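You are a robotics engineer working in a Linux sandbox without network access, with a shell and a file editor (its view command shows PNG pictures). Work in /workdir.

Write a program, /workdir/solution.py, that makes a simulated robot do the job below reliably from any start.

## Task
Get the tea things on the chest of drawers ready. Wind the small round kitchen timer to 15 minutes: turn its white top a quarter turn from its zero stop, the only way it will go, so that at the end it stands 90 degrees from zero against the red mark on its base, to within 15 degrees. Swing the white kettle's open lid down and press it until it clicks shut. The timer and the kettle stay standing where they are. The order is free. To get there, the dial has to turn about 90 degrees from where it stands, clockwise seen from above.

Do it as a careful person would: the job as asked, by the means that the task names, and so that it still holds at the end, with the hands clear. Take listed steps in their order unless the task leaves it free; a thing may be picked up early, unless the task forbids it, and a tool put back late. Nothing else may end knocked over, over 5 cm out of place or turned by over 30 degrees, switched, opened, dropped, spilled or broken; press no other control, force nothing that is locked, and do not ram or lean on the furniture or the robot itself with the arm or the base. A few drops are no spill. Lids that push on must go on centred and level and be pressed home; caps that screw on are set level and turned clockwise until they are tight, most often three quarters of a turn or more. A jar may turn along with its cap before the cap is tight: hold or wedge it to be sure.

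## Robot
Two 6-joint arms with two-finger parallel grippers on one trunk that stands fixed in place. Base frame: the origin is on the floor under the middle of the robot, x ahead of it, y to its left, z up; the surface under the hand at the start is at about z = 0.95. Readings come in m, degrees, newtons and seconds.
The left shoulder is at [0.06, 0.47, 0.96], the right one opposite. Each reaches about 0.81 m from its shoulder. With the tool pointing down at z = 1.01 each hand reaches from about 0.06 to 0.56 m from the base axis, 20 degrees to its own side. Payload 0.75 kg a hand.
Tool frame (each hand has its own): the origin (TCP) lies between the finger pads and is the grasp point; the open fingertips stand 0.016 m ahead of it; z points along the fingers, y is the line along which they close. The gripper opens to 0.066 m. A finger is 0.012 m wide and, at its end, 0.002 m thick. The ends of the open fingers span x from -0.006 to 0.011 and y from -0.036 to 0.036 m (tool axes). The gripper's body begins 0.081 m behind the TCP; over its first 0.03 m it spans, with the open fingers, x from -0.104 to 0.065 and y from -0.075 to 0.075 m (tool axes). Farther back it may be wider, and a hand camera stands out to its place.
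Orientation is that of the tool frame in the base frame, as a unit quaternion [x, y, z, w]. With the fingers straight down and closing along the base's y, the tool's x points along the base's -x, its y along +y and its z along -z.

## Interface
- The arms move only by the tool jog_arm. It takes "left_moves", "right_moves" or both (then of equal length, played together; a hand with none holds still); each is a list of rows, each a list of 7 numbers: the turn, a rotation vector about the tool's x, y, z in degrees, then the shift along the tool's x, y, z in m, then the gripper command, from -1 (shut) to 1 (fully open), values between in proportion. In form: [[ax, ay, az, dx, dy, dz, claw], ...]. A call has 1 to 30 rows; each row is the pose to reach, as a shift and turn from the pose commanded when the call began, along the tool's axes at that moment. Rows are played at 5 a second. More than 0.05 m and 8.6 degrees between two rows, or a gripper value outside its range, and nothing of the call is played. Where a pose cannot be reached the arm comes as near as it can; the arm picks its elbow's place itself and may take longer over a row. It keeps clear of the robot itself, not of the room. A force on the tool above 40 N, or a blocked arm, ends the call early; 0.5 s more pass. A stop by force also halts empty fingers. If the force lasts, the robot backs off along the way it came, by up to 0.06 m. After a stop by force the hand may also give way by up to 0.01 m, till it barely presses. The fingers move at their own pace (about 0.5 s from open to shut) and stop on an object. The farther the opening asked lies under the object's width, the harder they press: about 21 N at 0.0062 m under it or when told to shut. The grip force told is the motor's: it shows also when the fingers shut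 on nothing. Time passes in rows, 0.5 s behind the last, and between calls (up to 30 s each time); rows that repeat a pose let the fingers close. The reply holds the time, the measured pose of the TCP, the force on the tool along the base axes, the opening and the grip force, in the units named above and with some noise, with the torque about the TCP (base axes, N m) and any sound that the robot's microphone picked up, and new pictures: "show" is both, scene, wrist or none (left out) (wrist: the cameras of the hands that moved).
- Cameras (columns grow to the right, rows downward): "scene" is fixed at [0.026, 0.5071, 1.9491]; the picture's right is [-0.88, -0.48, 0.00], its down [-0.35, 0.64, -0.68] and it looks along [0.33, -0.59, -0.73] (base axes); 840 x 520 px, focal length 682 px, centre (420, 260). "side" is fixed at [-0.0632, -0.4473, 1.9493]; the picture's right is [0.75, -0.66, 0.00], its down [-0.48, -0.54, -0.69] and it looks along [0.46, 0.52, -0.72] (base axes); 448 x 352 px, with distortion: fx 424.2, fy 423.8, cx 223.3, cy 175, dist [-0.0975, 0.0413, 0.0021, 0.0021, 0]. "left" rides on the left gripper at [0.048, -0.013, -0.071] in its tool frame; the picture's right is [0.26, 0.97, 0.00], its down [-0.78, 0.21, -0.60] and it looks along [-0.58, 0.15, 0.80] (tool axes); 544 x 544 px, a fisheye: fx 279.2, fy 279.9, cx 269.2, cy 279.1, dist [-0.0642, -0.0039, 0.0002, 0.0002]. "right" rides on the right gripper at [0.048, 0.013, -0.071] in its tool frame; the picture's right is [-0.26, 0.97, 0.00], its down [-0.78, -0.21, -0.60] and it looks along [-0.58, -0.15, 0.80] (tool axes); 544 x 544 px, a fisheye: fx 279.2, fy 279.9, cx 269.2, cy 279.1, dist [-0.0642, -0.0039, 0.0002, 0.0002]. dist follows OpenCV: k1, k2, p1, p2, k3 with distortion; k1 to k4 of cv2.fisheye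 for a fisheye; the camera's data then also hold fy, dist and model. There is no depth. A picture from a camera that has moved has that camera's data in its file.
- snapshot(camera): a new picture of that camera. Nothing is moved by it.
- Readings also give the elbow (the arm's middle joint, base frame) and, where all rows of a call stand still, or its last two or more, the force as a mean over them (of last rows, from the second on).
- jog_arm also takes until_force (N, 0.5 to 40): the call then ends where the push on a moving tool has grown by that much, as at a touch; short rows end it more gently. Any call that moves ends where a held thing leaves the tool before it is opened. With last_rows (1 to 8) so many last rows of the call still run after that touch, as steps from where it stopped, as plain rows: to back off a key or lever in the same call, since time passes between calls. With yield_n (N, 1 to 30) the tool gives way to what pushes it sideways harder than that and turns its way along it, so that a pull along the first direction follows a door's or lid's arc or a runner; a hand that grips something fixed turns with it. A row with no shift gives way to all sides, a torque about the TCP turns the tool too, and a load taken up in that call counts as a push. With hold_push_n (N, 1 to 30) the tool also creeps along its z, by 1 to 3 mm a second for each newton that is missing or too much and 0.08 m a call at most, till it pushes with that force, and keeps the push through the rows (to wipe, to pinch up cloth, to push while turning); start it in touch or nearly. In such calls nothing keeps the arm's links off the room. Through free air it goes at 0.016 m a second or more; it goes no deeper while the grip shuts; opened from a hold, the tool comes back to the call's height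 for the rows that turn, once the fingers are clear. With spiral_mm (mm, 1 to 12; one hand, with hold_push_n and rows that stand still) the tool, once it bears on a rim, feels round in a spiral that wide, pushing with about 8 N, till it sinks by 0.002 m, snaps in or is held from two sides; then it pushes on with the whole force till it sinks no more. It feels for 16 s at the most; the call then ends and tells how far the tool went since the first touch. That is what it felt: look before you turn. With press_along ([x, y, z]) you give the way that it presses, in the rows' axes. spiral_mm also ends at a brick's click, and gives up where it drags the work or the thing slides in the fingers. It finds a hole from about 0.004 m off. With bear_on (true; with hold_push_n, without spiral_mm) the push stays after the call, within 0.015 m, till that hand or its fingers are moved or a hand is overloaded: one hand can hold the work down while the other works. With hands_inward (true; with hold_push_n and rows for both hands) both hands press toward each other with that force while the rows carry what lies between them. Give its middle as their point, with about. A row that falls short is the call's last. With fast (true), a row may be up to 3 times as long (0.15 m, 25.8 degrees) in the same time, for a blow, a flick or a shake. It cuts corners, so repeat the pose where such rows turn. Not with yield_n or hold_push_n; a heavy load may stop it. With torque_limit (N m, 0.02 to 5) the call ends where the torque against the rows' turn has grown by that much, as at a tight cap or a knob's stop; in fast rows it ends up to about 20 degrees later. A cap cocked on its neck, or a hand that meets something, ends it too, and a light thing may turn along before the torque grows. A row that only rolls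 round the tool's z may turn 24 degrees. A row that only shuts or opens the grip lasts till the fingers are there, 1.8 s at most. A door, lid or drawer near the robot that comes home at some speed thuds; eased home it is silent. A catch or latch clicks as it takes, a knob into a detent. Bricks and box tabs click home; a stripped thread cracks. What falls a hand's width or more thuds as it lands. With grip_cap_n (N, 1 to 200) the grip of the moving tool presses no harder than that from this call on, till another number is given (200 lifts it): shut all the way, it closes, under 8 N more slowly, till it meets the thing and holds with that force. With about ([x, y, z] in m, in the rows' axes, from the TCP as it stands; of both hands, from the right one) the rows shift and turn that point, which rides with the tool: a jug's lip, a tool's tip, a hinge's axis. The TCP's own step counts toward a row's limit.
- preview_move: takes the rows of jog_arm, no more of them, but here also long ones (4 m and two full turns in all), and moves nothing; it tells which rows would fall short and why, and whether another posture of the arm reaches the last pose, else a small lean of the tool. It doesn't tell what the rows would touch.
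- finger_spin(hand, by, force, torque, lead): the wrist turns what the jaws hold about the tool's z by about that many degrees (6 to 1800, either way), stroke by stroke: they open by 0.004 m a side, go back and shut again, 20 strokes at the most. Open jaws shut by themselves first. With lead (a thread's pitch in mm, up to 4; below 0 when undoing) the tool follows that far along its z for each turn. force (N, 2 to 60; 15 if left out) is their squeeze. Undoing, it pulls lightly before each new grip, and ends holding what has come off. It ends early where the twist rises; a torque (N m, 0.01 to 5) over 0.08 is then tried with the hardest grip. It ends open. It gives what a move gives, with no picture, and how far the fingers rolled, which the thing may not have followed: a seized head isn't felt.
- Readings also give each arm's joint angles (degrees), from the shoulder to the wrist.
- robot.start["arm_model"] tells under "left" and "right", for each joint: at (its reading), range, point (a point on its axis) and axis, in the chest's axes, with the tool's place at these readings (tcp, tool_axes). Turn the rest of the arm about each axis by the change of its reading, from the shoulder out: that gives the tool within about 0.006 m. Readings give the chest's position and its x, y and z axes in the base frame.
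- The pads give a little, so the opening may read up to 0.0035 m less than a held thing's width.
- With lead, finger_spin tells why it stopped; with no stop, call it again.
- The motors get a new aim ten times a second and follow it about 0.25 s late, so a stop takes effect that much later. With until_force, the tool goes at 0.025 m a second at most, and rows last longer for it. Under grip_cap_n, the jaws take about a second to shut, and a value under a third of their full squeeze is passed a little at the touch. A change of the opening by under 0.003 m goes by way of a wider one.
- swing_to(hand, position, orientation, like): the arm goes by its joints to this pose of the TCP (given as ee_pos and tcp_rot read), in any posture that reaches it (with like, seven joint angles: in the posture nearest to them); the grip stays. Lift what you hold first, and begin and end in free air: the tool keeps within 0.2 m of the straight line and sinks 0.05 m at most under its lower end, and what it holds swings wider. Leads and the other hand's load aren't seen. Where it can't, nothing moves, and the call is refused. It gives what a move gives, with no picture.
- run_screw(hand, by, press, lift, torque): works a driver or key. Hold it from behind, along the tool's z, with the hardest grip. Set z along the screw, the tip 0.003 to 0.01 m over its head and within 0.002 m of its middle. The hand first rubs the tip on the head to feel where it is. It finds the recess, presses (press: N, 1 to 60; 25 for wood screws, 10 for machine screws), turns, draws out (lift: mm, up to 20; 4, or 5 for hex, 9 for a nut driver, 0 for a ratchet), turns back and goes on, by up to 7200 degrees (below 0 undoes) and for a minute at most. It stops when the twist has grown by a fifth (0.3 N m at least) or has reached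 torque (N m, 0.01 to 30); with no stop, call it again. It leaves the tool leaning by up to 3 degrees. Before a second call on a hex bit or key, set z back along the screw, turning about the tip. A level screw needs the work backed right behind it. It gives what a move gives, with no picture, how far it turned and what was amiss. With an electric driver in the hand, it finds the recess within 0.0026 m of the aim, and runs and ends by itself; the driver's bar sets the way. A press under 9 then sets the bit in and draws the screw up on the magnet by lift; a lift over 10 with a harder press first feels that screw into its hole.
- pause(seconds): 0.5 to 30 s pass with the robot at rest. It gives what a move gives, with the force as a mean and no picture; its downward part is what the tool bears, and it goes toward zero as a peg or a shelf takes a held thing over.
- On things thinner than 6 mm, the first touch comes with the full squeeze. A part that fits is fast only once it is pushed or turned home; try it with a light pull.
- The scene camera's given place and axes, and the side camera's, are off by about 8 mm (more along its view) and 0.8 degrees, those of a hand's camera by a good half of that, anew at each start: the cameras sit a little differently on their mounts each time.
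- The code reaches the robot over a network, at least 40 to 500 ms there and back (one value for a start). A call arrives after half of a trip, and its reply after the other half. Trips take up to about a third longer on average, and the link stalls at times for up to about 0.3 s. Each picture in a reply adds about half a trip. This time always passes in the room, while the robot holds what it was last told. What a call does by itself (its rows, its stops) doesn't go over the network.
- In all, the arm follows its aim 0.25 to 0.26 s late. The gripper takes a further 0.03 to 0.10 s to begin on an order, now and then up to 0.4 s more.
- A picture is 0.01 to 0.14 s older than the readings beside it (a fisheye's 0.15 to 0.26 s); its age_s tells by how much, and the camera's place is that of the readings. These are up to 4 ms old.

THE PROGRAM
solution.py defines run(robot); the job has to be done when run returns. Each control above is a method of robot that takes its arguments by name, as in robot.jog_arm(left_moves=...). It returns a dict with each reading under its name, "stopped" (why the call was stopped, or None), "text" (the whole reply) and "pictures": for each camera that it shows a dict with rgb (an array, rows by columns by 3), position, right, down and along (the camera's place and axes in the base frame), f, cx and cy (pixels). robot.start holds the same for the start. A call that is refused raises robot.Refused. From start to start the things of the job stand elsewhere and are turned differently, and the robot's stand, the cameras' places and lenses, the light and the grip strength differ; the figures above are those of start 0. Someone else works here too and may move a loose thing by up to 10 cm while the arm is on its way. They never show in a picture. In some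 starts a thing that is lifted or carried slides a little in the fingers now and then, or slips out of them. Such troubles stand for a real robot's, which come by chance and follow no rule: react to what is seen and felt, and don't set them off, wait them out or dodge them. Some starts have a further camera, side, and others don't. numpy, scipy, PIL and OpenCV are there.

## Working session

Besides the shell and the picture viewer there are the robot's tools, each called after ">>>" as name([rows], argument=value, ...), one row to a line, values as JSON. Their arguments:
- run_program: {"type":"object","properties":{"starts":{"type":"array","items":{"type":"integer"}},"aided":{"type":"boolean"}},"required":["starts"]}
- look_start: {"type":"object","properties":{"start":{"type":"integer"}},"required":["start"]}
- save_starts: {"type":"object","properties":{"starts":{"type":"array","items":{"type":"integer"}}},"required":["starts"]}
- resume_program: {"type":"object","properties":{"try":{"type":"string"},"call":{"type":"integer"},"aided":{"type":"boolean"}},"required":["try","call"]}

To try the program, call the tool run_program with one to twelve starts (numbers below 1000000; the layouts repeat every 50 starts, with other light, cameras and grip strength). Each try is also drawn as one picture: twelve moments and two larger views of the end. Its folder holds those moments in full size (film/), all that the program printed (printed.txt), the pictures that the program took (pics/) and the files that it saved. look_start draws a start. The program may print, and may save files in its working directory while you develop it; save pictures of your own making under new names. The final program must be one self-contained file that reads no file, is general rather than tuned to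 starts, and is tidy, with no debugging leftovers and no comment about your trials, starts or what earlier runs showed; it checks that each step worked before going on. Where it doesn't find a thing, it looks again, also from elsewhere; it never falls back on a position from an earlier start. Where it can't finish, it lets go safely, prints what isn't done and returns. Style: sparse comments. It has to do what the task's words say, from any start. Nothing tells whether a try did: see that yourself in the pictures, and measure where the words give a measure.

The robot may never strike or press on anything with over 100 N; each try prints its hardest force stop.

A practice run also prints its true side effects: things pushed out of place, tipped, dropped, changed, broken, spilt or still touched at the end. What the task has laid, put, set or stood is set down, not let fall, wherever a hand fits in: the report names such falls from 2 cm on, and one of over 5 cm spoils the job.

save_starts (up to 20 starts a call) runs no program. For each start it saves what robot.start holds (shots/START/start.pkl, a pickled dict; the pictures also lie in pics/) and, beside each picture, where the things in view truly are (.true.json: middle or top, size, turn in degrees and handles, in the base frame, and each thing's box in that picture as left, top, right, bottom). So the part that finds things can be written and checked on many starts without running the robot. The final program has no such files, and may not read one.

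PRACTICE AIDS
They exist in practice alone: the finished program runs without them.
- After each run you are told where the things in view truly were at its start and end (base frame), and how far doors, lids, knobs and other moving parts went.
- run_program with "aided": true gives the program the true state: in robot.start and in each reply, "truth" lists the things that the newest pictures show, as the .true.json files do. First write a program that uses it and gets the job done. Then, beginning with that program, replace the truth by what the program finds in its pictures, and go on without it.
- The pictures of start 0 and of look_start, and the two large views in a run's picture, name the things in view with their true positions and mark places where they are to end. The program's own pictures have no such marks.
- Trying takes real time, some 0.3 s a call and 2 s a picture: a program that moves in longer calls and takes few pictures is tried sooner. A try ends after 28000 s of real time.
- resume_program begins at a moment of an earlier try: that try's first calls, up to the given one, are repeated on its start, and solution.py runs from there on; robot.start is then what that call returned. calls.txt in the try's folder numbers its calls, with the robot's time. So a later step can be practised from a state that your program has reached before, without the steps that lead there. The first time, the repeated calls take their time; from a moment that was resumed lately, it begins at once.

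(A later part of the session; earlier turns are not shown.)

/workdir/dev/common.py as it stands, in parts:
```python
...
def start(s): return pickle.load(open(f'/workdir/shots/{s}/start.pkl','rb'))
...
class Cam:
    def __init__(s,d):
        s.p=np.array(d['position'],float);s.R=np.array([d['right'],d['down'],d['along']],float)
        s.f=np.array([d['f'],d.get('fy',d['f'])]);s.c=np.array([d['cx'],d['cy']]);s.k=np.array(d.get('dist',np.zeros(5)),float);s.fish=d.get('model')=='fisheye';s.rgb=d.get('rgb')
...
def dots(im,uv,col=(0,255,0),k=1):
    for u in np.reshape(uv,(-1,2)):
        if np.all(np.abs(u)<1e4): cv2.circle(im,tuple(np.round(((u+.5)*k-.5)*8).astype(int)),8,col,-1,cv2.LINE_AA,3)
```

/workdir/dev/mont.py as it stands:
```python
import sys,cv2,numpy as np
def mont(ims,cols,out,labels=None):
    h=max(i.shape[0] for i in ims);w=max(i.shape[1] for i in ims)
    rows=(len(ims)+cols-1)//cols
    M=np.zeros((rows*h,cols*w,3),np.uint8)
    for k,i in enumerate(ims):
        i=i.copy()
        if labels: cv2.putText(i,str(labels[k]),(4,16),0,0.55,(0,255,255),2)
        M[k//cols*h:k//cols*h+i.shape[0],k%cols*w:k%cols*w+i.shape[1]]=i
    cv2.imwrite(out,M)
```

```bash
cd /workdir/dev; cat > core.py <<'E'
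"""Shut the kettle's lid, then wind the kitchen timer to 15 minutes."""
import copy
import itertools

import cv2
import numpy as np
from scipy.ndimage import map_coordinates
from scipy.optimize import least_squares
from scipy.spatial.transform import Rotation as Rot

UP = np.array([0.0, 0.0, 1.0])
TOP_Z = 0.95

# Outline of the open finger on the +y side (tool frame); edges are (from, to, samples).
FINGER = np.array([
    [19.7, 54.6, -36.4], [8.8, 34.8, 15.1], [9.0, 32.9, 15.3], [-0.9, 32.8, 15.2],
    [-25.8, 39.8, -52.7], [-22.7, 41.2, -58.8], [-19.7, 41.2, -59.3], [-19.2, 41.2, -61.0],
    [-19.4, 41.2, -71.3], [3.7, 41.0, -56.1], [17.7, 41.4, -55.9], [16.2, 40.1, -50.1],
    [9.7, 39.9, -43.2], [6.0, 38.8, -24.8]]) / 1000
FINGER_EDGES = [(0, 1, 14), (2, 3, 6), (3, 4, 18), (5, 6, 2), (7, 8, 4), (10, 9, 4), (12, 11, 3), (13, 12, 4)]
TIPS = np.array([0.004, 0.0, 0.016])

DIAL_Z = TOP_Z + 0.048
DIAL_PROFILE = np.array([[30.0, -13.0], [30.0, -2.0], [28.0, 8.0], [20.0, 14.0]]) / 1000


def unit(v):
    return v / (np.linalg.norm(v, axis=-1, keepdims=True) + 1e-12)


def dot(a, b):
    return np.sum(a * b, axis=-1)


def sample(image, uv):
    return map_coordinates(image, [uv[..., 1], uv[..., 0]], order=1, mode="nearest")


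class View:
    """A picture with its camera."""

    def __init__(self, picture):
        self.rgb = cv2.GaussianBlur(np.asarray(picture["rgb"], np.float32), (0, 0), 0.7)
        self.position = np.array(picture["position"], float)
        self.axes = np.array([picture["right"], picture["down"], picture["along"]], float)
        self.focal = np.array([picture["f"], picture.get("fy", picture["f"])], float)
        self.centre = np.array([picture["cx"], picture["cy"]], float)
        self.dist = np.array(picture.get("dist", np.zeros(5)), float)
        self.fisheye = picture.get("model") == "fisheye"

    def placed(self, position, axes):
        view = copy.copy(self)
        view.position, view.axes = position, axes
        return view

    def project(self, points):
        q = (points - self.position) @ self.axes.T
        k = self.dist
        if self.fisheye:
            r = np.hypot(q[..., 0], q[..., 1]) + 1e-12
            t = np.minimum(np.arctan2(r, q[..., 2]), 1.8)
            xy = q[..., :2] * (t * np.polyval([*k[3::-1], 1], t * t) / r)[..., None]
        else:
            depth = np.maximum(q[..., 2], 1e-3)
            x, y = q[..., 0] / depth, q[..., 1] / depth
            r = np.minimum(x * x + y * y, 1.5)
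            gain = np.polyval([k[4], k[1], k[0], 1], r)
            xy = np.stack([x * gain + 2 * k[2] * x * y + k[3] * (r + 2 * x * x),
                           y * gain + 2 * k[3] * x * y + k[2] * (r + 2 * y * y)], -1)
        return xy * self.focal + self.centre

    def shows(self, uv):
        height, width = self.rgb.shape[:2]
        inside = np.all((uv > 1) & (uv < [width - 2, height - 2]), axis=-1)
        if self.fisheye:
            inside &= np.linalg.norm(uv - self.centre, axis=-1) < self.focal[0]
        return inside

    def edge(self, points, tangents):
        """Pixels of an edge and the normals to the right of its run."""
        uv = self.project(points)
        run = unit(self.project(points + 1e-4 * unit(tangents)) - uv)
        return uv, np.stack([-run[..., 1], run[..., 0]], -1)


def fit_edges(view, image, outline, x, mean, spread, reaches, contrast=6.0):
    """Fit outline(x), pixels with normals from dark to bright; gives x and which pixels lie on edges."""
    for reach in reaches:
        uv, normal = outline(x)
        steps = np.arange(-reach, reach + 0.01, 0.25)
        line = uv[:, None] + normal[:, None] * steps[:, None]
        rise = sample(image, line + normal[:, None]) - sample(image, line - normal[:, None])
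        best = np.argmax(rise * (1 - 0.3 * (steps / max(reach, 6)) ** 2), axis=1)
        index = np.arange(len(uv))
        found = line[index, best]
        valid = (rise[index, best] > contrast) & (best > 0) & (best < len(steps) - 1) & view.shows(found)

        def misses(x):
            uv, normal = outline(x)
            return dot(uv - found, normal) * valid

        def cost(x):
            miss = misses(x) / (reach / 4)
            return np.r_[1.5 * np.sign(miss) * np.sqrt(np.log1p(miss ** 2)), (x - mean) / spread]

        x = least_squares(cost, x, x_scale=spread, max_nfev=12).x
    return x, valid & (np.abs(misses(x)) < 1.5)


def finger_outline(view):
    points = np.vstack([np.linspace(FINGER[a], FINGER[b], n + 2)[1:-1] for a, b, n in FINGER_EDGES])
    runs = np.vstack([np.tile(FINGER[b] - FINGER[a], (n, 1)) for a, b, n in FINGER_EDGES])
    mirror = np.array([1, -1, 1])
    return np.vstack([points, points * mirror]), np.vstack([runs, -runs * mirror])


def fit_mount(view):
    """Correct a hand camera's place in the tool frame by the open fingers that it sees."""
    points, runs = finger_outline(view)
    red = view.rgb[..., 0]
    shade = np.log(red + 10)

    def mounted(x):
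        return view.placed(view.position + x[:3], Rot.from_rotvec(x[3:]).apply(view.axes))

    shifts = np.array(list(itertools.product(np.linspace(-0.015, 0.015, 13), repeat=3)))
    uv, normal = view.edge(points - shifts[:, None], runs)
    score = np.clip(sample(shade, uv + 5 * normal) - sample(shade, uv - 5 * normal), -0.5, 0.5).mean(axis=1)
    x, on_edge = fit_edges(view, red, lambda x: mounted(x).edge(points, runs),
                           np.r_[shifts[score.argmax()], 0, 0, 0], np.zeros(6), np.full(6, 0.0055), (10, 6, 3, 2))
    return mounted(x), on_edge.mean()


def dial_contour(eye, centre, axis=UP, count=48):
    """Points of the dial's outline as seen from eye, with their outward normals."""
    centre = np.asarray(centre)[..., None, :]
    distance = np.linalg.norm(centre - eye, axis=-1, keepdims=True)
    sight = (centre - eye) / distance
    across = unit(np.cross(sight, [0.6, 0.0, 0.8]))
    angle = np.linspace(0, 2 * np.pi, count, endpoint=False)[:, None]
    lean = np.minimum(0.029 / distance, 0.9)
    normal = (across * np.cos(angle) + np.cross(sight, across) * np.sin(angle)) * np.sqrt(1 - lean ** 2) - sight * lean
    rise = normal @ axis
    outward = normal - rise[..., None] * axis
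    corner = DIAL_PROFILE[np.argmax(np.stack([np.linalg.norm(outward, axis=-1), rise], -1) @ DIAL_PROFILE.T, axis=-1)]
    return centre + unit(outward) * corner[..., :1] + axis * corner[..., 1:], normal


def dial_outline(view, centre, axis=UP):
    points, normal = dial_contour(view.position, centre, axis, 64)
    return view.edge(points, np.cross(points - view.position, normal))


def dial_scores(view, centres):
    """How much each place looks like a white knob on brown wood."""
    points, _ = dial_contour(view.position, centres, count=16)
    middle = view.project(centres)[:, None]
    spokes = view.project(points) - middle
    blue = np.log(view.rgb[..., 2] + 10)
    warmth = np.log(view.rgb[..., 0] + 10) - np.log(view.rgb[..., 1] + 10)
    inner, outer = middle + 0.75 * spokes, middle + 1.25 * spokes
    white = np.minimum(sample(blue, inner), sample(blue, middle + 0.3 * spokes))
    step = np.clip((white - sample(blue, outer)) / 0.7, -1, 1)
    brown = np.clip((sample(warmth, outer) - sample(warmth, inner)) / 0.1, -1, 1)
    return ((0.7 * step + 0.3 * brown) * view.shows(outer)).mean(axis=1)
E
cat > d1.py <<'E'
from common import *
import core
from core import *
np.set_printoptions(suppress=True,precision=4,linewidth=200)
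D=[]
for run in('005_start25','005_start34'):
    L=pickle.load(open(f'../runs/{run}/log.pkl','rb'))
    Ms=[]
    for l in L:
        v=View(l['pic']);R=Rot.from_quat(l['q']);p=l['p']
        m,q=fit_mount(v.placed(R.inv().apply(v.position-p),R.inv().apply(v.axes)));Ms.append((q,m))
        if len(Ms)<8:print(l['tag'],R.inv().apply(v.position-p),m.position,m.project(TIPS),q)
    m=max(Ms,key=lambda a:a[0])[1]
    for l in L:
        R=Rot.from_quat(l['q']);p=l['p'];v=View(l['pic']).placed(p+R.apply(m.position),R.apply(m.axes))
        c=np.array([t for t in l['truth'] if t['name']=='dial'][0]['centre'])
        g=np.arange(-.04,.04,.004);C=c+np.array([[a,b,0] for a in g for b in g]);s=dial_scores(v,C);c0=C[s.argmax()]
        x,on=fit_edges(v,v.rgb[...,2],lambda x:dial_outline(v,x),c0,c0,np.full(3,.02),(14,7,4,3))
        D.append(dict(run=run,tag=l['tag'],v=v,x=np.r_[x,0,0],c=c,p=p,R=R,j=l['j']))
        print(l['tag'],s.max().round(2),on.mean().round(2),x-c)
P0=np.array([[30.0, -13.0], [30.0, -2.0], [28.5, 7.0], [27,9],[20.0, 14.0]]) / 1000
core.DIAL_PROFILE=P0.copy()
def ol(d,x): return dial_outline(d['v'],x[:3],unit(np.r_[x[3:],1]))
from scipy.sparse import lil_matrix
from scipy.optimize._numdiff import approx_derivative
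for r in(6,4,3,2):
    Q=[]
    for d in D:
        u,n=ol(d,d['x']);s=np.arange(-r,r+.01,.125);q=u[:,None]+n[:,None]*s[:,None];G=d['v'].rgb[...,2]
        g=sample(G,q+n[:,None])-sample(G,q-n[:,None]);i=g.argmax(1);Q.append(q[np.arange(len(u)),i])
    nv=P0.size
    def res(z):
        core.DIAL_PROFILE=z[:nv].reshape(-1,2);out=[]
        for d,q,x in zip(D,Q,z[nv:].reshape(-1,5)):
            u,n=ol(d,x);e=dot(u-q,n)/r*4
            out.append(np.r_[np.sign(e)*np.sqrt(np.log1p(e*e))*1.5,(x[:3]-d['c'])/.01,x[3:]/.06])
        return np.r_[np.concatenate(out),(z[:nv]-P0.ravel())/np.r_[.00001,.00001,np.full(nv-2,.002)]]
    z=np.r_[core.DIAL_PROFILE.ravel(),np.concatenate([d['x'] for d in D])];m=69
    S=lil_matrix((m*len(D)+nv,len(z)));S[:,:nv]=1
    for i in range(len(D)):S[i*m:i*m+m,nv+5*i:nv+5*i+5]=1
    S=S.tocsr()
    o=least_squares(res,z,jac=lambda z:approx_derivative(res,z,method='2-point',abs_step=1e-6,sparsity=S).toarray(),x_scale=.003,max_nfev=15)
    res(o.x)
    for d,x in zip(D,o.x[nv:].reshape(-1,5)):d['x']=x
    print(o.cost,core.DIAL_PROFILE.ravel()*1000)
ims=[]
for d in D:
    x=d['x'];print(d['run'],d['tag'],((x[:3]-d['c'])*1000).round(1),'tool',(d['R'].inv().apply(x[:3]-d['c'])*1000).round(1),np.degrees(x[3:]).round(1))
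    u,n=ol(d,x);c=u.mean(0).astype(int)-100;im=cv2.resize(d['v'].rgb[:,:,::-1].astype(np.uint8),None,fx=2,fy=2);dots(im,u,k=2)
    if 'back' in d['tag']:ims.append(im[2*c[1]:2*c[1]+400,2*c[0]:2*c[0]+400][::-1,::-1])
mont(ims,5,'m0.png',[d['tag'] for d in D if 'back' in d['tag']])
pickle.dump(D,open('d1.pkl','wb'))
E
time python3 d1.py | grep -v -E '^-?[0-9]+ (hi|lo|back|backlow) [01]\.'
```

```text
0 hi [ 0.0476 -0.0135 -0.071 ] [ 0.0542 -0.0151 -0.0803] [271.7567 239.4995] 0.9181818181818182
0 lo [ 0.0474 -0.0137 -0.0711] [ 0.0543 -0.0149 -0.0803] [271.6845 239.5751] 0.9181818181818182
0 back [ 0.0475 -0.0132 -0.0709] [ 0.0542 -0.0152 -0.0802] [271.813  239.4519] 0.9272727272727272
0 backlow [ 0.0477 -0.0136 -0.0711] [ 0.0543 -0.0152 -0.0803] [271.7974 239.466 ] 0.9454545454545454
45 hi [ 0.0481 -0.0134 -0.0713] [ 0.0542 -0.0152 -0.0803] [271.8744 239.6253] 0.8909090909090909
45 lo [ 0.0483 -0.0133 -0.0712] [ 0.0542 -0.0152 -0.0802] [271.861  239.6348] 0.8636363636363636
45 back [ 0.0481 -0.0134 -0.0713] [ 0.0542 -0.0152 -0.0803] [271.9078 239.524 ] 0.8454545454545455
0 hi [ 0.0487  0.0126 -0.0709] [ 0.0461  0.0097 -0.0726] [271.1659 226.4846] 0.8818181818181818
0 lo [ 0.049   0.0126 -0.0709] [ 0.0461  0.0096 -0.0726] [271.2281 226.5009] 0.9090909090909091
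0 back [ 0.0486  0.0124 -0.0711] [ 0.0461  0.0096 -0.0726] [271.1402 226.4997] 0.9363636363636364
0 backlow [ 0.0491  0.013  -0.0712] [ 0.0461  0.0096 -0.0726] [271.2757 226.4586] 0.9545454545454546
45 hi [ 0.0486  0.0134 -0.0712] [ 0.0461  0.0096 -0.0726] [271.2044 226.5955] 0.9363636363636364
45 lo [ 0.0492  0.0134 -0.0713] [ 0.0461  0.0095 -0.0726] [271.2355 226.5434] 0.9
45 back [ 0.0489  0.0137 -0.0713] [ 0.0461  0.0096 -0.0726] [271.1735 226.5466] 0.8636363636363636
241.52963877988688 [ 30.0016 -12.9999  30.1224   4.0952  29.7678   5.1561  27.1303  10.0981  22.1088  13.2483]
340.8602904833513 [ 30.0013 -12.9999  30.147    3.9121  29.4752   5.2393  27.2336   9.5229  23.1771  12.1535]
501.0823915070224 [ 30.0017 -12.9998  30.1334   3.824   28.4848   7.0753  27.302    9.3239  23.9041  11.5195]
877.02695497843 [ 30.0025 -12.9997  30.126    3.7938  28.451    7.0767  27.2763   9.2964  24.8276  10.9257]
005_start25 0 hi [ 7.3 16.6  8.7] tool [ 9.4 15.5 -8.6] [-1.2 -3.7]
005_start25 0 lo [5.8 9.9 3.9] tool [ 5.  10.4 -3.8] [-0.7 -4. ]
005_start25 0 back [ 2.9 11.3  1.7] tool [ 7.6  8.9 -1.8] [-2.  -4.6]
005_start25 0 backlow [ 1.1  8.4 -0.3] tool [6.3 5.7 0.3] [-2.8 -3.4]
005_start25 45 hi [ 6.  15.1  8.4] tool [-3.2 16.  -8.4] [-1.2 -3.9]
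005_start25 45 lo [5.3 8.4 3.9] tool [-3.7  9.2 -3.8] [-1.3 -3.5]
005_start25 45 back [4.4 7.  4.4] tool [-3.2  7.6 -4.4] [-3.5 -4.3]
005_start25 45 backlow [3.  4.  3.3] tool [-2.3  4.4 -3.3] [-2.9 -3.6]
005_start25 100 hi [ 7.1 12.8  8.2] tool [-14.    4.1  -8.2] [ 0.7 -2.8]
005_start25 100 lo [6.2 7.1 3.7] tool [-9.4  0.8 -3.6] [ 0.2 -2.1]
005_start25 100 back [7.5 3.8 7.8] tool [-8.  -2.7 -7.8] [-1.8 -3.4]
005_start25 160 hi [ 9.1 11.9  7.5] tool [ -9.4 -11.7  -7.4] [-0.9 -1.9]
005_start25 160 lo [8.2 7.5 3.8] tool [-5.1 -9.8 -3.9] [-1.1 -3.2]
005_start25 160 back [10.4  5.9  7.5] tool [ -2.8 -11.7  -7.5] [-1.7 -2.2]
005_start25 -45 hi [ 8.7 17.5  8.2] tool [18.7  5.5 -8.2] [-2.6 -2.9]
005_start25 -45 lo [ 7.5 11.9  4.1] tool [13.1  5.3 -4. ] [-1.6 -3.7]
005_start25 -45 back [ 4.1 14.5  0. ] tool [15.   1.5 -0.2] [-1.7 -4.8]
005_start25 -45 backlow [ 2.6 12.1 -2.2] tool [12.4  0.5  2.1] [-2.  -3.8]
005_start25 -100 hi [10.6 15.6  8.4] tool [16.2 -9.6 -8.5] [-2.6 -3.6]
005_start25 -100 lo [8.8 9.5 3.7] tool [12.  -5.  -3.6] [-2.1 -4. ]
005_start25 -100 back [ 7.8 13.5  0.6] tool [12.7 -9.  -0.6] [-0.8 -3.6]
005_start25 -160 hi [10.  12.9  7.2] tool [  0.8 -16.4  -7. ] [ 0.  -0.5]
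005_start25 -160 lo [9.1 8.7 3.8] tool [  2.4 -12.4  -3.8] [-1.9 -3.6]
005_start25 -160 back [10.6  8.9  4.6] tool [  3.6 -13.3  -4.7] [-2.  -3.8]
005_start34 0 hi [-4.8 -1.4  8.8] tool [ 3.8  3.2 -8.8] [ 2.2 -0.9]
005_start34 0 lo [-2.9 -1.9  6. ] tool [ 3.3  1.5 -5.9] [ 2.2 -0.5]
005_start34 0 back [-4.4 -3.8  6. ] tool [ 5.6  1.7 -6.1] [ 1.2 -0. ]
005_start34 0 backlow [-2.9 -4.6  4.3] tool [ 5.4 -0.1 -4.3] [ 1.2 -2.1]
005_start34 45 hi [-3.3 -1.6  9. ] tool [ 1.   3.6 -9. ] [ 1.  -1.8]
005_start34 45 lo [-2.1 -1.8  5.6] tool [ 1.4  2.5 -5.5] [ 0.9 -0.8]
005_start34 45 back [-1.  -3.6  7.1] tool [ 3.3  1.7 -7.1] [ 0.4 -1. ]
005_start34 45 backlow [-0.1 -3.9  6. ] tool [ 3.7  0.9 -6.1] [ 0.7 -0.8]
005_start34 100 hi [-2.3  0.1  9.1] tool [-2.1  0.9 -9.1] [ 1.  -0.5]
005_start34 100 lo [-1.  -0.9  5.6] tool [-0.6  1.4 -5.6] [-0.1 -0.4]
005_start34 100 back [ 1.3 -0.7  6.9] tool [ 1.4  0.2 -6.9] [ 1.7 -1.8]
005_start34 160 hi [-2.4  1.6  9.1] tool [-1.2 -2.6 -9.1] [ 1.1 -1. ]
005_start34 160 lo [-1.3  0.5  6. ] tool [-0.7 -1.2 -6. ] [ 1.1 -1.7]
005_start34 160 back [-0.   1.8  7. ] tool [ 1.3 -1.6 -6.9] [ 1.  -2.7]
005_start34 -45 hi [-6.3 -0.2  8.5] tool [ 6.2  1.2 -8.5] [ 1.  -0.6]
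005_start34 -45 lo [-4.4 -0.7  5.7] tool [ 4.4  0.3 -5.7] [ 2.1 -1. ]
005_start34 -45 back [-6.  -2.1  4.4] tool [ 6.3 -0.8 -4.5] [ 1.7 -0.4]
005_start34 -45 backlow [-5.1 -3.   3.2] tool [ 5.6 -1.9 -3.2] [ 2.4 -0.8]
005_start34 -100 hi [-5.7  1.6  9.1] tool [ 5.4 -2.7 -9.1] [ 1.9 -0.8]
005_start34 -100 lo [-3.2  1.   5.7] tool [ 2.9 -1.6 -5.7] [ 2.3 -1.5]
005_start34 -100 back [-5.5  0.9  4.5] tool [ 4.6 -3.  -4.5] [ 1.5 -0.6]
005_start34 -160 hi [-3.4  2.4  8.6] tool [ 1.5 -3.9 -8.6] [ 1.7 -1.2]
005_start34 -160 lo [-2.5  1.1  5.9] tool [ 0.5 -2.7 -5.9] [ 1.9 -1.6]
005_start34 -160 back [-2.3  2.7  6.3] tool [ 2.3 -2.8 -6.3] [ 1.6 -1.7]
real	0m22.338s
user	0m31.344s
sys	0m1.044s
```

View /workdir/dev/m0.png

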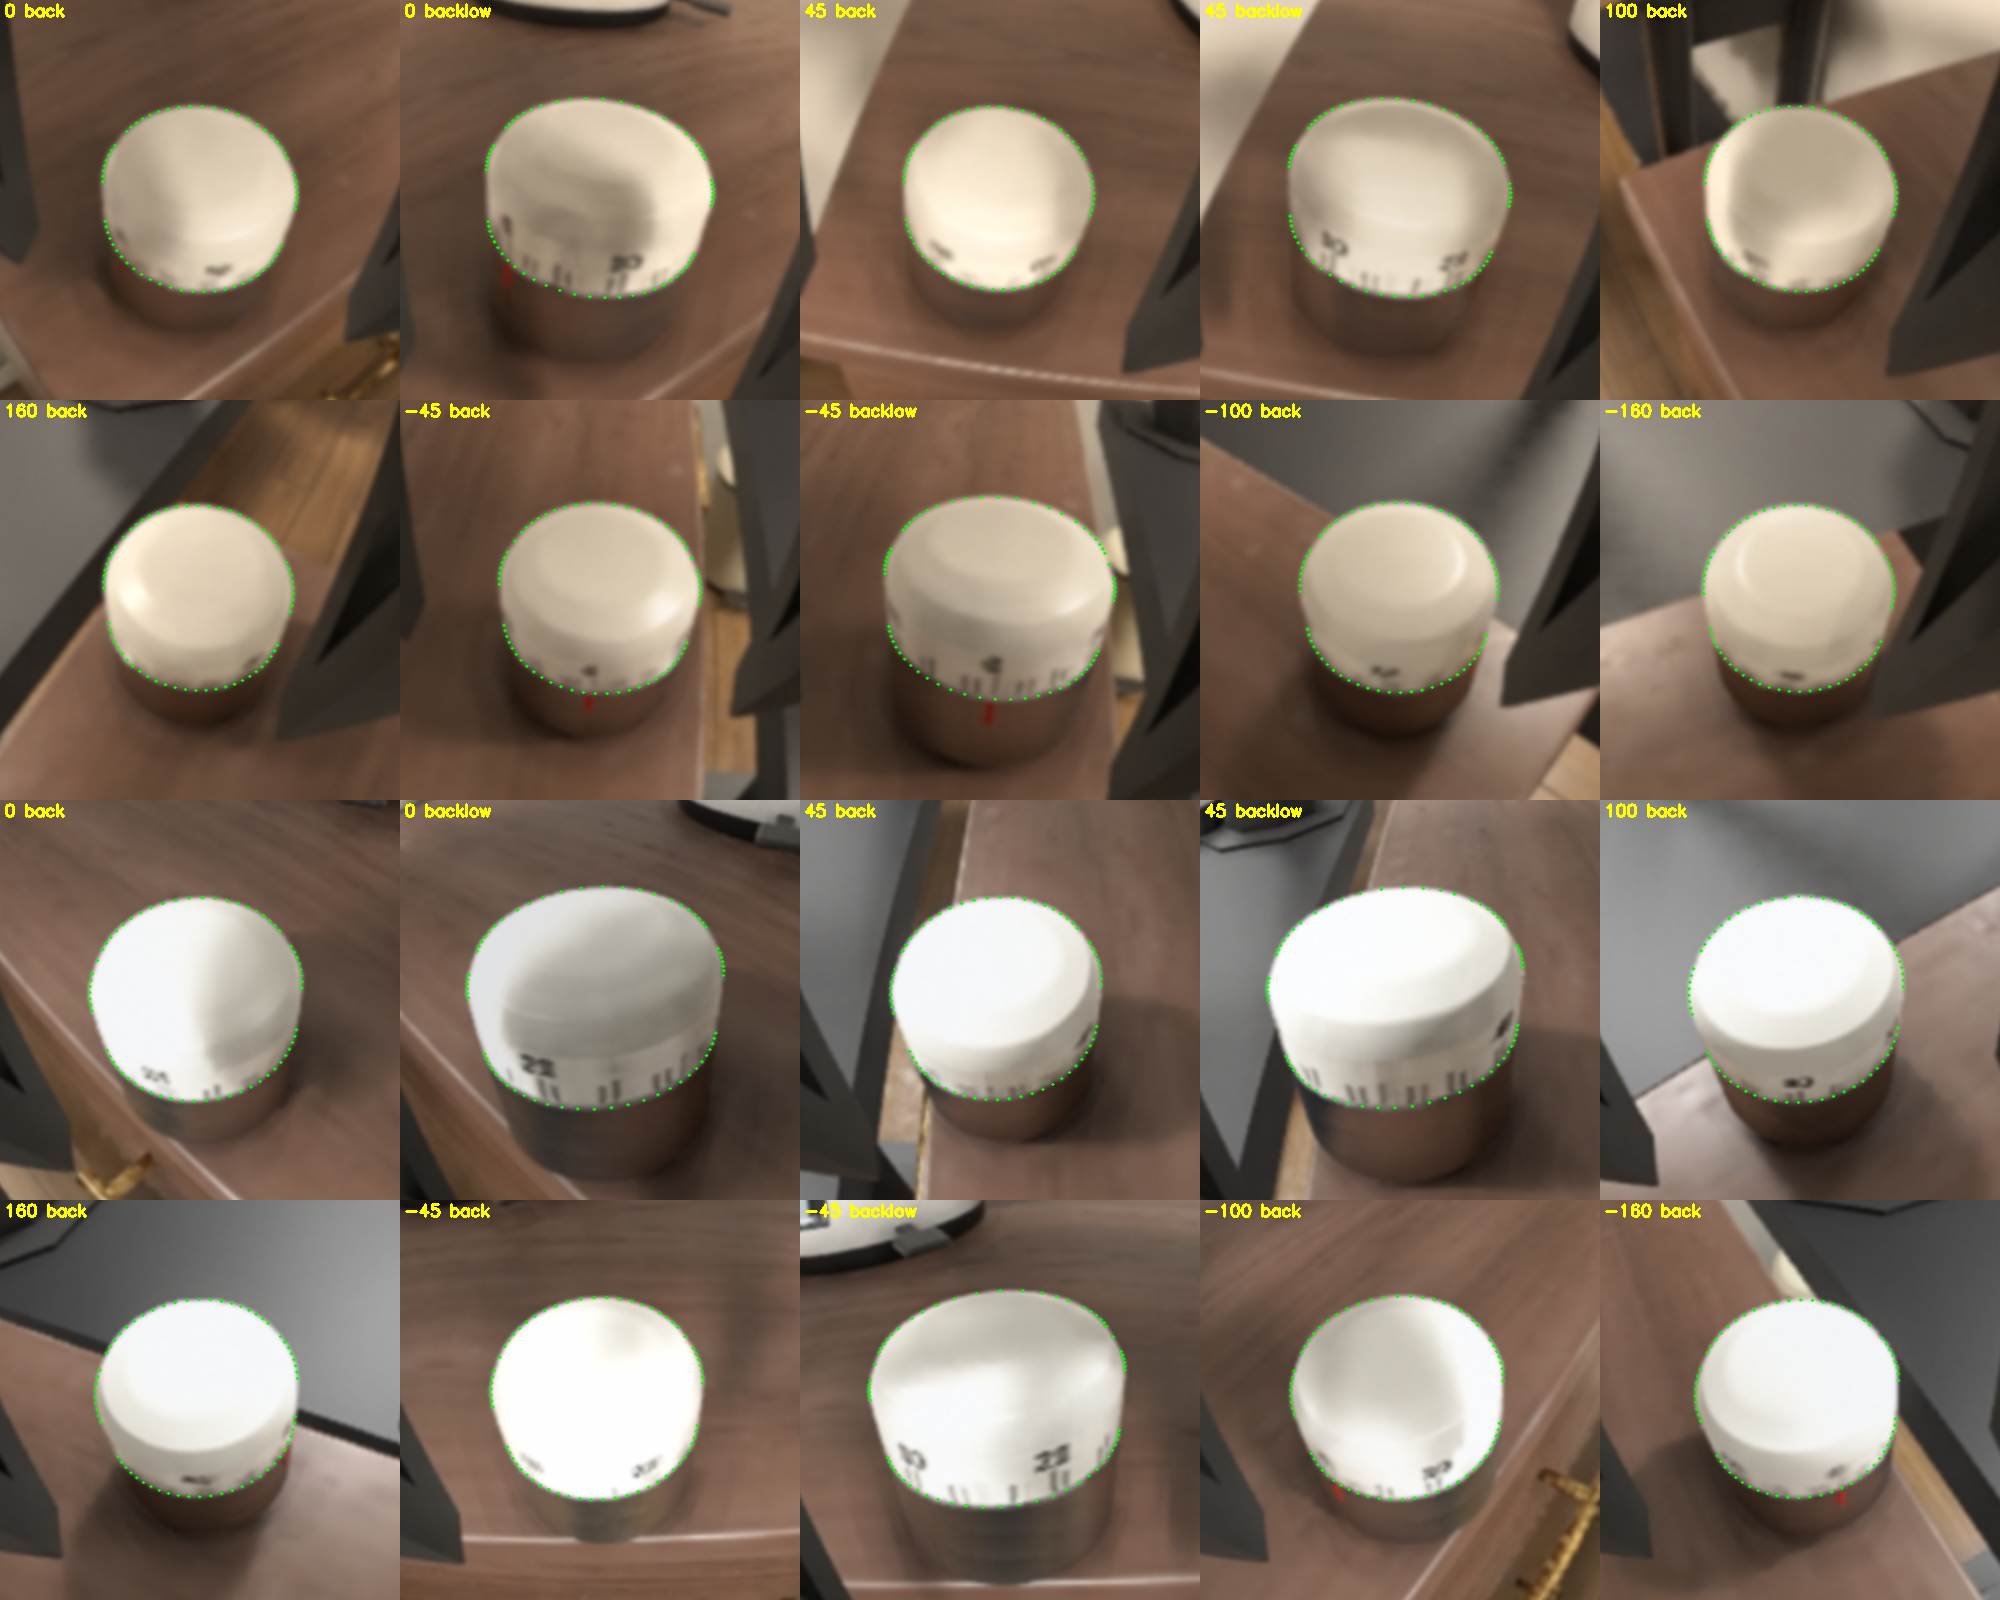

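```bash
cd /workdir/dev; sed -i 's/^DIAL_PROFILE = .*/DIAL_PROFILE = np.array([[31.0, -13.0], [31.1, 4.4], [28.2, 10.1], [25.0, 12.2], [20.0, 14.0]]) \/ 1000/' core.py
cat > hand0.py <<'E'

import pickle
LOG=[]
DOWN = Rot.from_quat([0, 1, 0, 0])
def tool_frame(heading, lean):
    return Rot.from_euler("ZY", [heading, -lean], degrees=True) * DOWN
class Hand:
    def __init__(s,robot,side):
        s.robot,s.side,s.claw=robot,side,1.0
        s.skew=Rot.identity();s.mount=None
        s.take(robot.start);s.aim=s.p.copy(),s.Rr
        s.shoulder=np.array([0.06,0.47 if side=='left' else -0.47,0.96])
    def take(s,r):
        s.r=r
        s.p=np.array(r[s.side+'_ee_pos']);s.Rr=Rot.from_quat(r[s.side+'_tcp_rot'])
    @property
    def R(s): return s.skew*s.Rr
    def play(s,poses,tag='',**kw):
        p0,R0=s.aim
        rows=[[*(R0.inv()*R).as_rotvec(degrees=True),*R0.inv().apply(p-p0),s.claw] for p,R in poses]
        r=s.robot.jog_arm(**{s.side+'_moves':[[float(x) for x in q] for q in rows]},**kw)
        s.take(r);s.aim=(s.p.copy(),s.Rr) if r['stopped'] else poses[-1]
        s.say(tag);return r
    def say(s,tag):
        r=s.r;g=lambda k:r[s.side+'_'+k]
        print(tag,'t',r['clock'],'p',s.p,'lead',((s.aim[0]-s.p)*1000).round(1),'rv',(s.R*DOWN.inv()).as_euler('ZYX',degrees=True).round(1),'F',g('wrist_force'),'Tz',g('wrist_torque')[2],'w',g('grip_width'),g('finger_force'),
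          [l for l in r['text'].split('\n') if not l.startswith(('left_','right_','chest','clock','left joints','right joints'))])
    def line(s,p,R,step=.04,turn=8,hold=0,**kw):
        p0,R0=s.aim;w=(R*R0.inv()).as_rotvec()
        n=int(max(1,np.ceil(np.linalg.norm(p-p0)/step),np.ceil(np.degrees(np.linalg.norm(w))/turn)))
        poses=[(p0+(p-p0)*k/n,Rot.from_rotvec(w*k/n)*R0) for k in range(1,n+1)]
        return s.play(poses+poses[-1:]*hold,**kw)
    def move(s,p,R,**kw): return s.line(np.array(p),s.skew.inv()*R,**kw)
    def trim(s,p,R,**kw): return s.line(s.aim[0]+p-s.p,s.skew.inv()*R*s.Rr.inv()*s.aim[1],**kw)
    def look(s,tag=''):
        r=s.robot.snapshot(camera=s.side)
        LOG.append(dict(tag=tag,side=s.side,pic=r['pictures'][s.side],p=s.p,q=s.Rr.as_quat(),skew=s.skew.as_quat(),truth=r.get('truth'),j=s.r[s.side+'_joint angles']))
        pickle.dump(LOG,open('log.pkl','wb'))
        print('  look',tag,[[t[k] for k in('centre','now','yaw','tilt') if k in t] for t in r.get('truth',[]) if t['name'] in('dial','kitchen timer')])
        v=View(r['pictures'][s.side])
        if s.mount is None:
            s.mount,q=fit_mount(v.placed(s.Rr.inv().apply(v.position-s.p),s.Rr.inv().apply(v.axes)));print('mount',q)
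        return v.placed(s.p+s.R.apply(s.mount.position),s.R.apply(s.mount.axes))
def locate(v,c,span=.04):
    g=np.arange(-span,span,.004);C=c+np.array([[a,b,0] for a in g for b in g]);s=dial_scores(v,C);c0=C[s.argmax()]
    x,on=fit_edges(v,v.rgb[...,2],lambda x:dial_outline(v,x),c0,c0,np.full(3,.02),(14,7,4,3))
    print('   dial',x.round(4),s.max().round(2),on.mean().round(2))
    return x
E
cat > e4.py <<'E'
def run(robot):
    np.set_printoptions(suppress=True)
    T={t['name']:t for t in robot.start['truth']}
    c=np.array(T['dial']['centre'])
    h=Hand(robot,'left' if c[1]>0 else 'right')
    az=np.degrees(np.arctan2(*(c-h.shoulder)[1::-1]))
    obs=[]
    for z in (.17,.07):
        h.move(c+[0,0,z],tool_frame(az+45,12),hold=1)
        x=locate(h.look('z'),c);obs.append((h.p,x-h.p))
    a=obs[0][1]-obs[1][1];b=obs[1][0]-obs[0][0]
    h.skew=Rot.from_rotvec(np.cross(unit(a),unit(b)));print('skew',h.skew.as_rotvec(degrees=True))
    c=obs[1][0]+h.skew.apply(obs[1][1])
    for lean,press in((0,0),(25,0.008),(0,0.008)):
        print('=== lean',lean,'press',press)
        R=tool_frame(az+45,lean)
        h.move(c+[0,0,0.06]-R.apply(TIPS),R)
        h.move(c+[0,0,0.04]-R.apply(TIPS),R)
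        for z in(.026,.016,.009,-.004):
            c=locate(h.look('servo'),c,.012)
            print('   in tool',((h.R.inv().apply(c-h.p)-TIPS)*1000).round(1))
            h.trim(c+[0,0,z]-R.apply(TIPS),R,step=.005,tag=str(z))
        c=locate(h.look('in'),c,.012)
        print('   in tool',((h.R.inv().apply(c-h.p)-TIPS)*1000).round(1))
        h.claw=-1;h.play([h.aim]*2,tag='shut');h.look('shut')
        if press: h.line(h.aim[0]-[0,0,press],h.aim[1],step=.004,tag='press')
        ax=h.skew.inv().apply(UP)
        for i in range(3):
            p0,R0=h.aim;piv=p0+h.skew.apply(R0.apply(TIPS))
            poses=[]
            for k in range(1,6):
                Rk=Rot.from_rotvec(-ax*np.radians(6*k))*R0
                poses.append((piv-h.skew.apply(Rk.apply(TIPS)),Rk))
            h.play(poses,tag='turn');c=locate(h.look('turn'),c,.012)
        if press: h.line(h.aim[0]+[0,0,press],h.aim[1],step=.004,tag='unpress')
        h.claw=1;h.play([h.aim]*2,tag='open');c=locate(h.look('open'),c,.012)
        print('   in tool',((h.R.inv().apply(c-h.p)-TIPS)*1000).round(1))
        h.line(h.aim[0]+[0,0,.07],h.aim[1],step=.01,tag='up');c=locate(h.look('up'),c,.02)
E
cat core.py hand0.py e4.py > ../solution.py
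```

```text
(no output)
```

>>> run_program(starts=[25], aided=true)

```text
start 25: the program ran to its end; ended at 67 s after 77 calls; force stops 0; side effects: none; picture: runs/006_start25/film.png
truly, at the start (base frame, m): dial middle [0.3, 0.127, 0.998], turned to 0.0 degrees (shut 0.0, open 355.0); kettle lid middle [0.551, -0.113, 1.206], turned to 81.8 degrees (shut 0.0, open 82.0); sponge middle [0.355, -0.317, 0.966]; wood cleaner bottle trigger middle [0.565, -0.473, 1.175], turned to -0.0 degrees (shut 0.0, open 20.0); wood cleaner bottle middle [0.565, -0.51, 1.085], turned -90.0 degrees; kitchen timer middle [0.3, 0.127, 0.967], turned -178.0 degrees; kettle switch middle [0.453, -0.115, 0.972], turned to 0.0 degrees (shut 0.0, open 14.0)
truly, at the end (base frame, m): dial middle [0.305, 0.137, 0.998], turned to 158.3 degrees (shut 0.0, open 355.0); kettle lid middle [0.551, -0.113, 1.206], turned to 81.8 degrees (shut 0.0, open 82.0); kitchen timer middle [0.305, 0.137, 0.967], turned 74.0 degrees; sponge middle [0.355, -0.317, 0.966]; wood cleaner bottle trigger middle [0.565, -0.473, 1.175], turned to -0.0 degrees (shut 0.0, open 20.0); wood cleaner bottle middle [0.565, -0.51, 1.085], turned -90.0 degrees; kettle switch middle [0.453, -0.115, 0.972], turned to 0.0 degrees (shut 0.0, open 14.0); kettle middle [0.55, -0.091, 1.048], turned -90.0 degrees; top chest drawer middle [0.413, -0.2, 0.81], slid to 0.0 (shut 0.0, open 0.343)
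truly, parts that move: dial turns from 0 (shut) to 355 (open) degrees: 0 at the start, 0 to 160 on the way, 158.3 at the end; kettle lid turns from 0 (shut) to 82 (open) degrees: 81.8 at the start, 81.8 to 81.8 on the way, 81.8 at the end; wood cleaner bottle trigger turns from 0 (shut) to 20 (open) degrees: -0 at the start, -0 to -0 on the way, -0 at the end; kettle switch turns from 0 (shut) to 14 (open) degrees: 0 at the start, 0 to 0 on the way, 0 at the end; top chest drawer slides from 0 (shut) to 343 (open) mm: 0 at the start, 0 to 0 on the way, 0 at the end
-1.1  0.9  2.7] rv [-10.    0.1   0. ] F [5.2, -9.2, 6.8] Tz 0.02 w 0.0661 0.0 []
  look servo [[[0.305, 0.133, 0.998], 74.8], [[0.305, 0.133, 0.967], 81.0, 0]]
   dial [0.3114 0.1394 0.9967] 1.0 1.0
   in tool [ 0.   0.6 14.8]
0.009 t 51.5 p [0.3151 0.1383 1.0211] lead [-0.8  1.3  3.3] rv [-10.    0.1   0.1] F [5.2, -9.4, 6.5] Tz 0.02 w 0.0661 0.1 []
  look servo [[[0.305, 0.133, 0.998], 74.7], [[0.305, 0.133, 0.967], 81.0, 0]]
   dial [0.3114 0.1393 0.9966] 0.98 1.0
   in tool [-0.2  0.3  8.5]
-0.004 t 53.0 p [0.316  0.1386 1.0114] lead [-1.5  1.3  0.5] rv [-10.   -0.1  -0.2] F [3.4, -6.0, 6.6] Tz 0.03 w 0.0661 0.1 []
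  look in [[[0.305, 0.133, 0.998], 74.6], [[0.305, 0.133, 0.967], 81.0, 0]]
   dial [0.311  0.1395 0.9965] 0.97 0.95
   in tool [ 1.1  0.1 -1.1]
shut t 54.9 p [0.3156 0.1389 1.01  ] lead [-1.1  1.   1.9] rv [-10.    0.1  -0.3] F [0.4, -0.9, 4.3] Tz 0.02 w 0.0605 33.0 []
  look shut [[[0.306, 0.134, 0.998], 74.7], [[0.306, 0.134, 0.967], 81.0, 0]]
press t 56.3 p [0.3157 0.1392 1.01  ] lead [-1.2  0.7 -6.1] rv [-10.1  -0.4  -0.7] F [6.9, -11.6, 20.8] Tz 0.03 w 0.0605 32.9 []
turn t 57.9 p [0.315  0.1377 1.0103] lead [-1.2  0.2 -6.4] rv [-39.7  -1.1  -0.8] F [-2.3, 3.0, 9.0] Tz 0.04 w 0.0605 33.0 []
  look turn [[[0.306, 0.134, 0.998], 104.0], [[0.305, 0.134, 0.968], 80.0, 1]]
   dial [0.3115 0.1402 0.9972] 0.96 0.95
turn t 59.6 p [0.3123 0.1372 1.0105] lead [-0.2 -0.6 -6.6] rv [-69.7  -0.7  -0.2] F [-9.1, 9.9, 4.1] Tz 0.05 w 0.0605 33.0 []
  look turn [[[0.304, 0.135, 0.998], 130.2], [[0.304, 0.135, 0.968], 76.0, 1]]
   dial [0.3106 0.1414 0.9974] 0.92 0.95
turn t 61.4 p [0.3105 0.1364 1.0106] lead [-0.4 -0.2 -6.7] rv [-99.9  -0.3  -0.3] F [-5.9, 7.3, 5.2] Tz 0.08 w 0.0605 32.7 []
  look turn [[[0.305, 0.135, 0.998], 160.0], [[0.304, 0.135, 0.968], 76.0, 1]]
   dial [0.3112 0.141  0.9975] 0.88 0.95
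unpress t 62.8 p [0.3102 0.1381 1.0111] lead [-0.1 -1.9  0.8] rv [-100.2    0.6   -0.8] F [-9.7, 14.4, -0.6] Tz -0.03 w 0.0605 32.6 []
open t 64.0 p [0.311  0.1381 1.0105] lead [-0.9 -1.9  1.4] rv [-100.2    1.    -0.9] F [-7.8, 9.4, -3.1] Tz -0.04 w 0.0659 0.0 []
  look open [[[0.305, 0.137, 0.998], 158.6], [[0.305, 0.137, 0.967], 74.0, 0]]
   dial [0.3111 0.1427 0.9971] 0.88 0.91
   in tool [ 0.4 -0.5 -2.6]
up t 66.5 p [0.3107 0.1375 1.0796] lead [-0.6 -1.3  2.3] rv [-99.9   0.9  -0.9] F [-11.6, 17.7, -10.7] Tz 0.02 w 0.0659 0.1 []
  look up [[[0.305, 0.137, 0.998], 158.3], [[0.305, 0.137, 0.967], 74.0, 0]]
   dial [0.3121 0.1423 0.9982] 1.0 1.0
```

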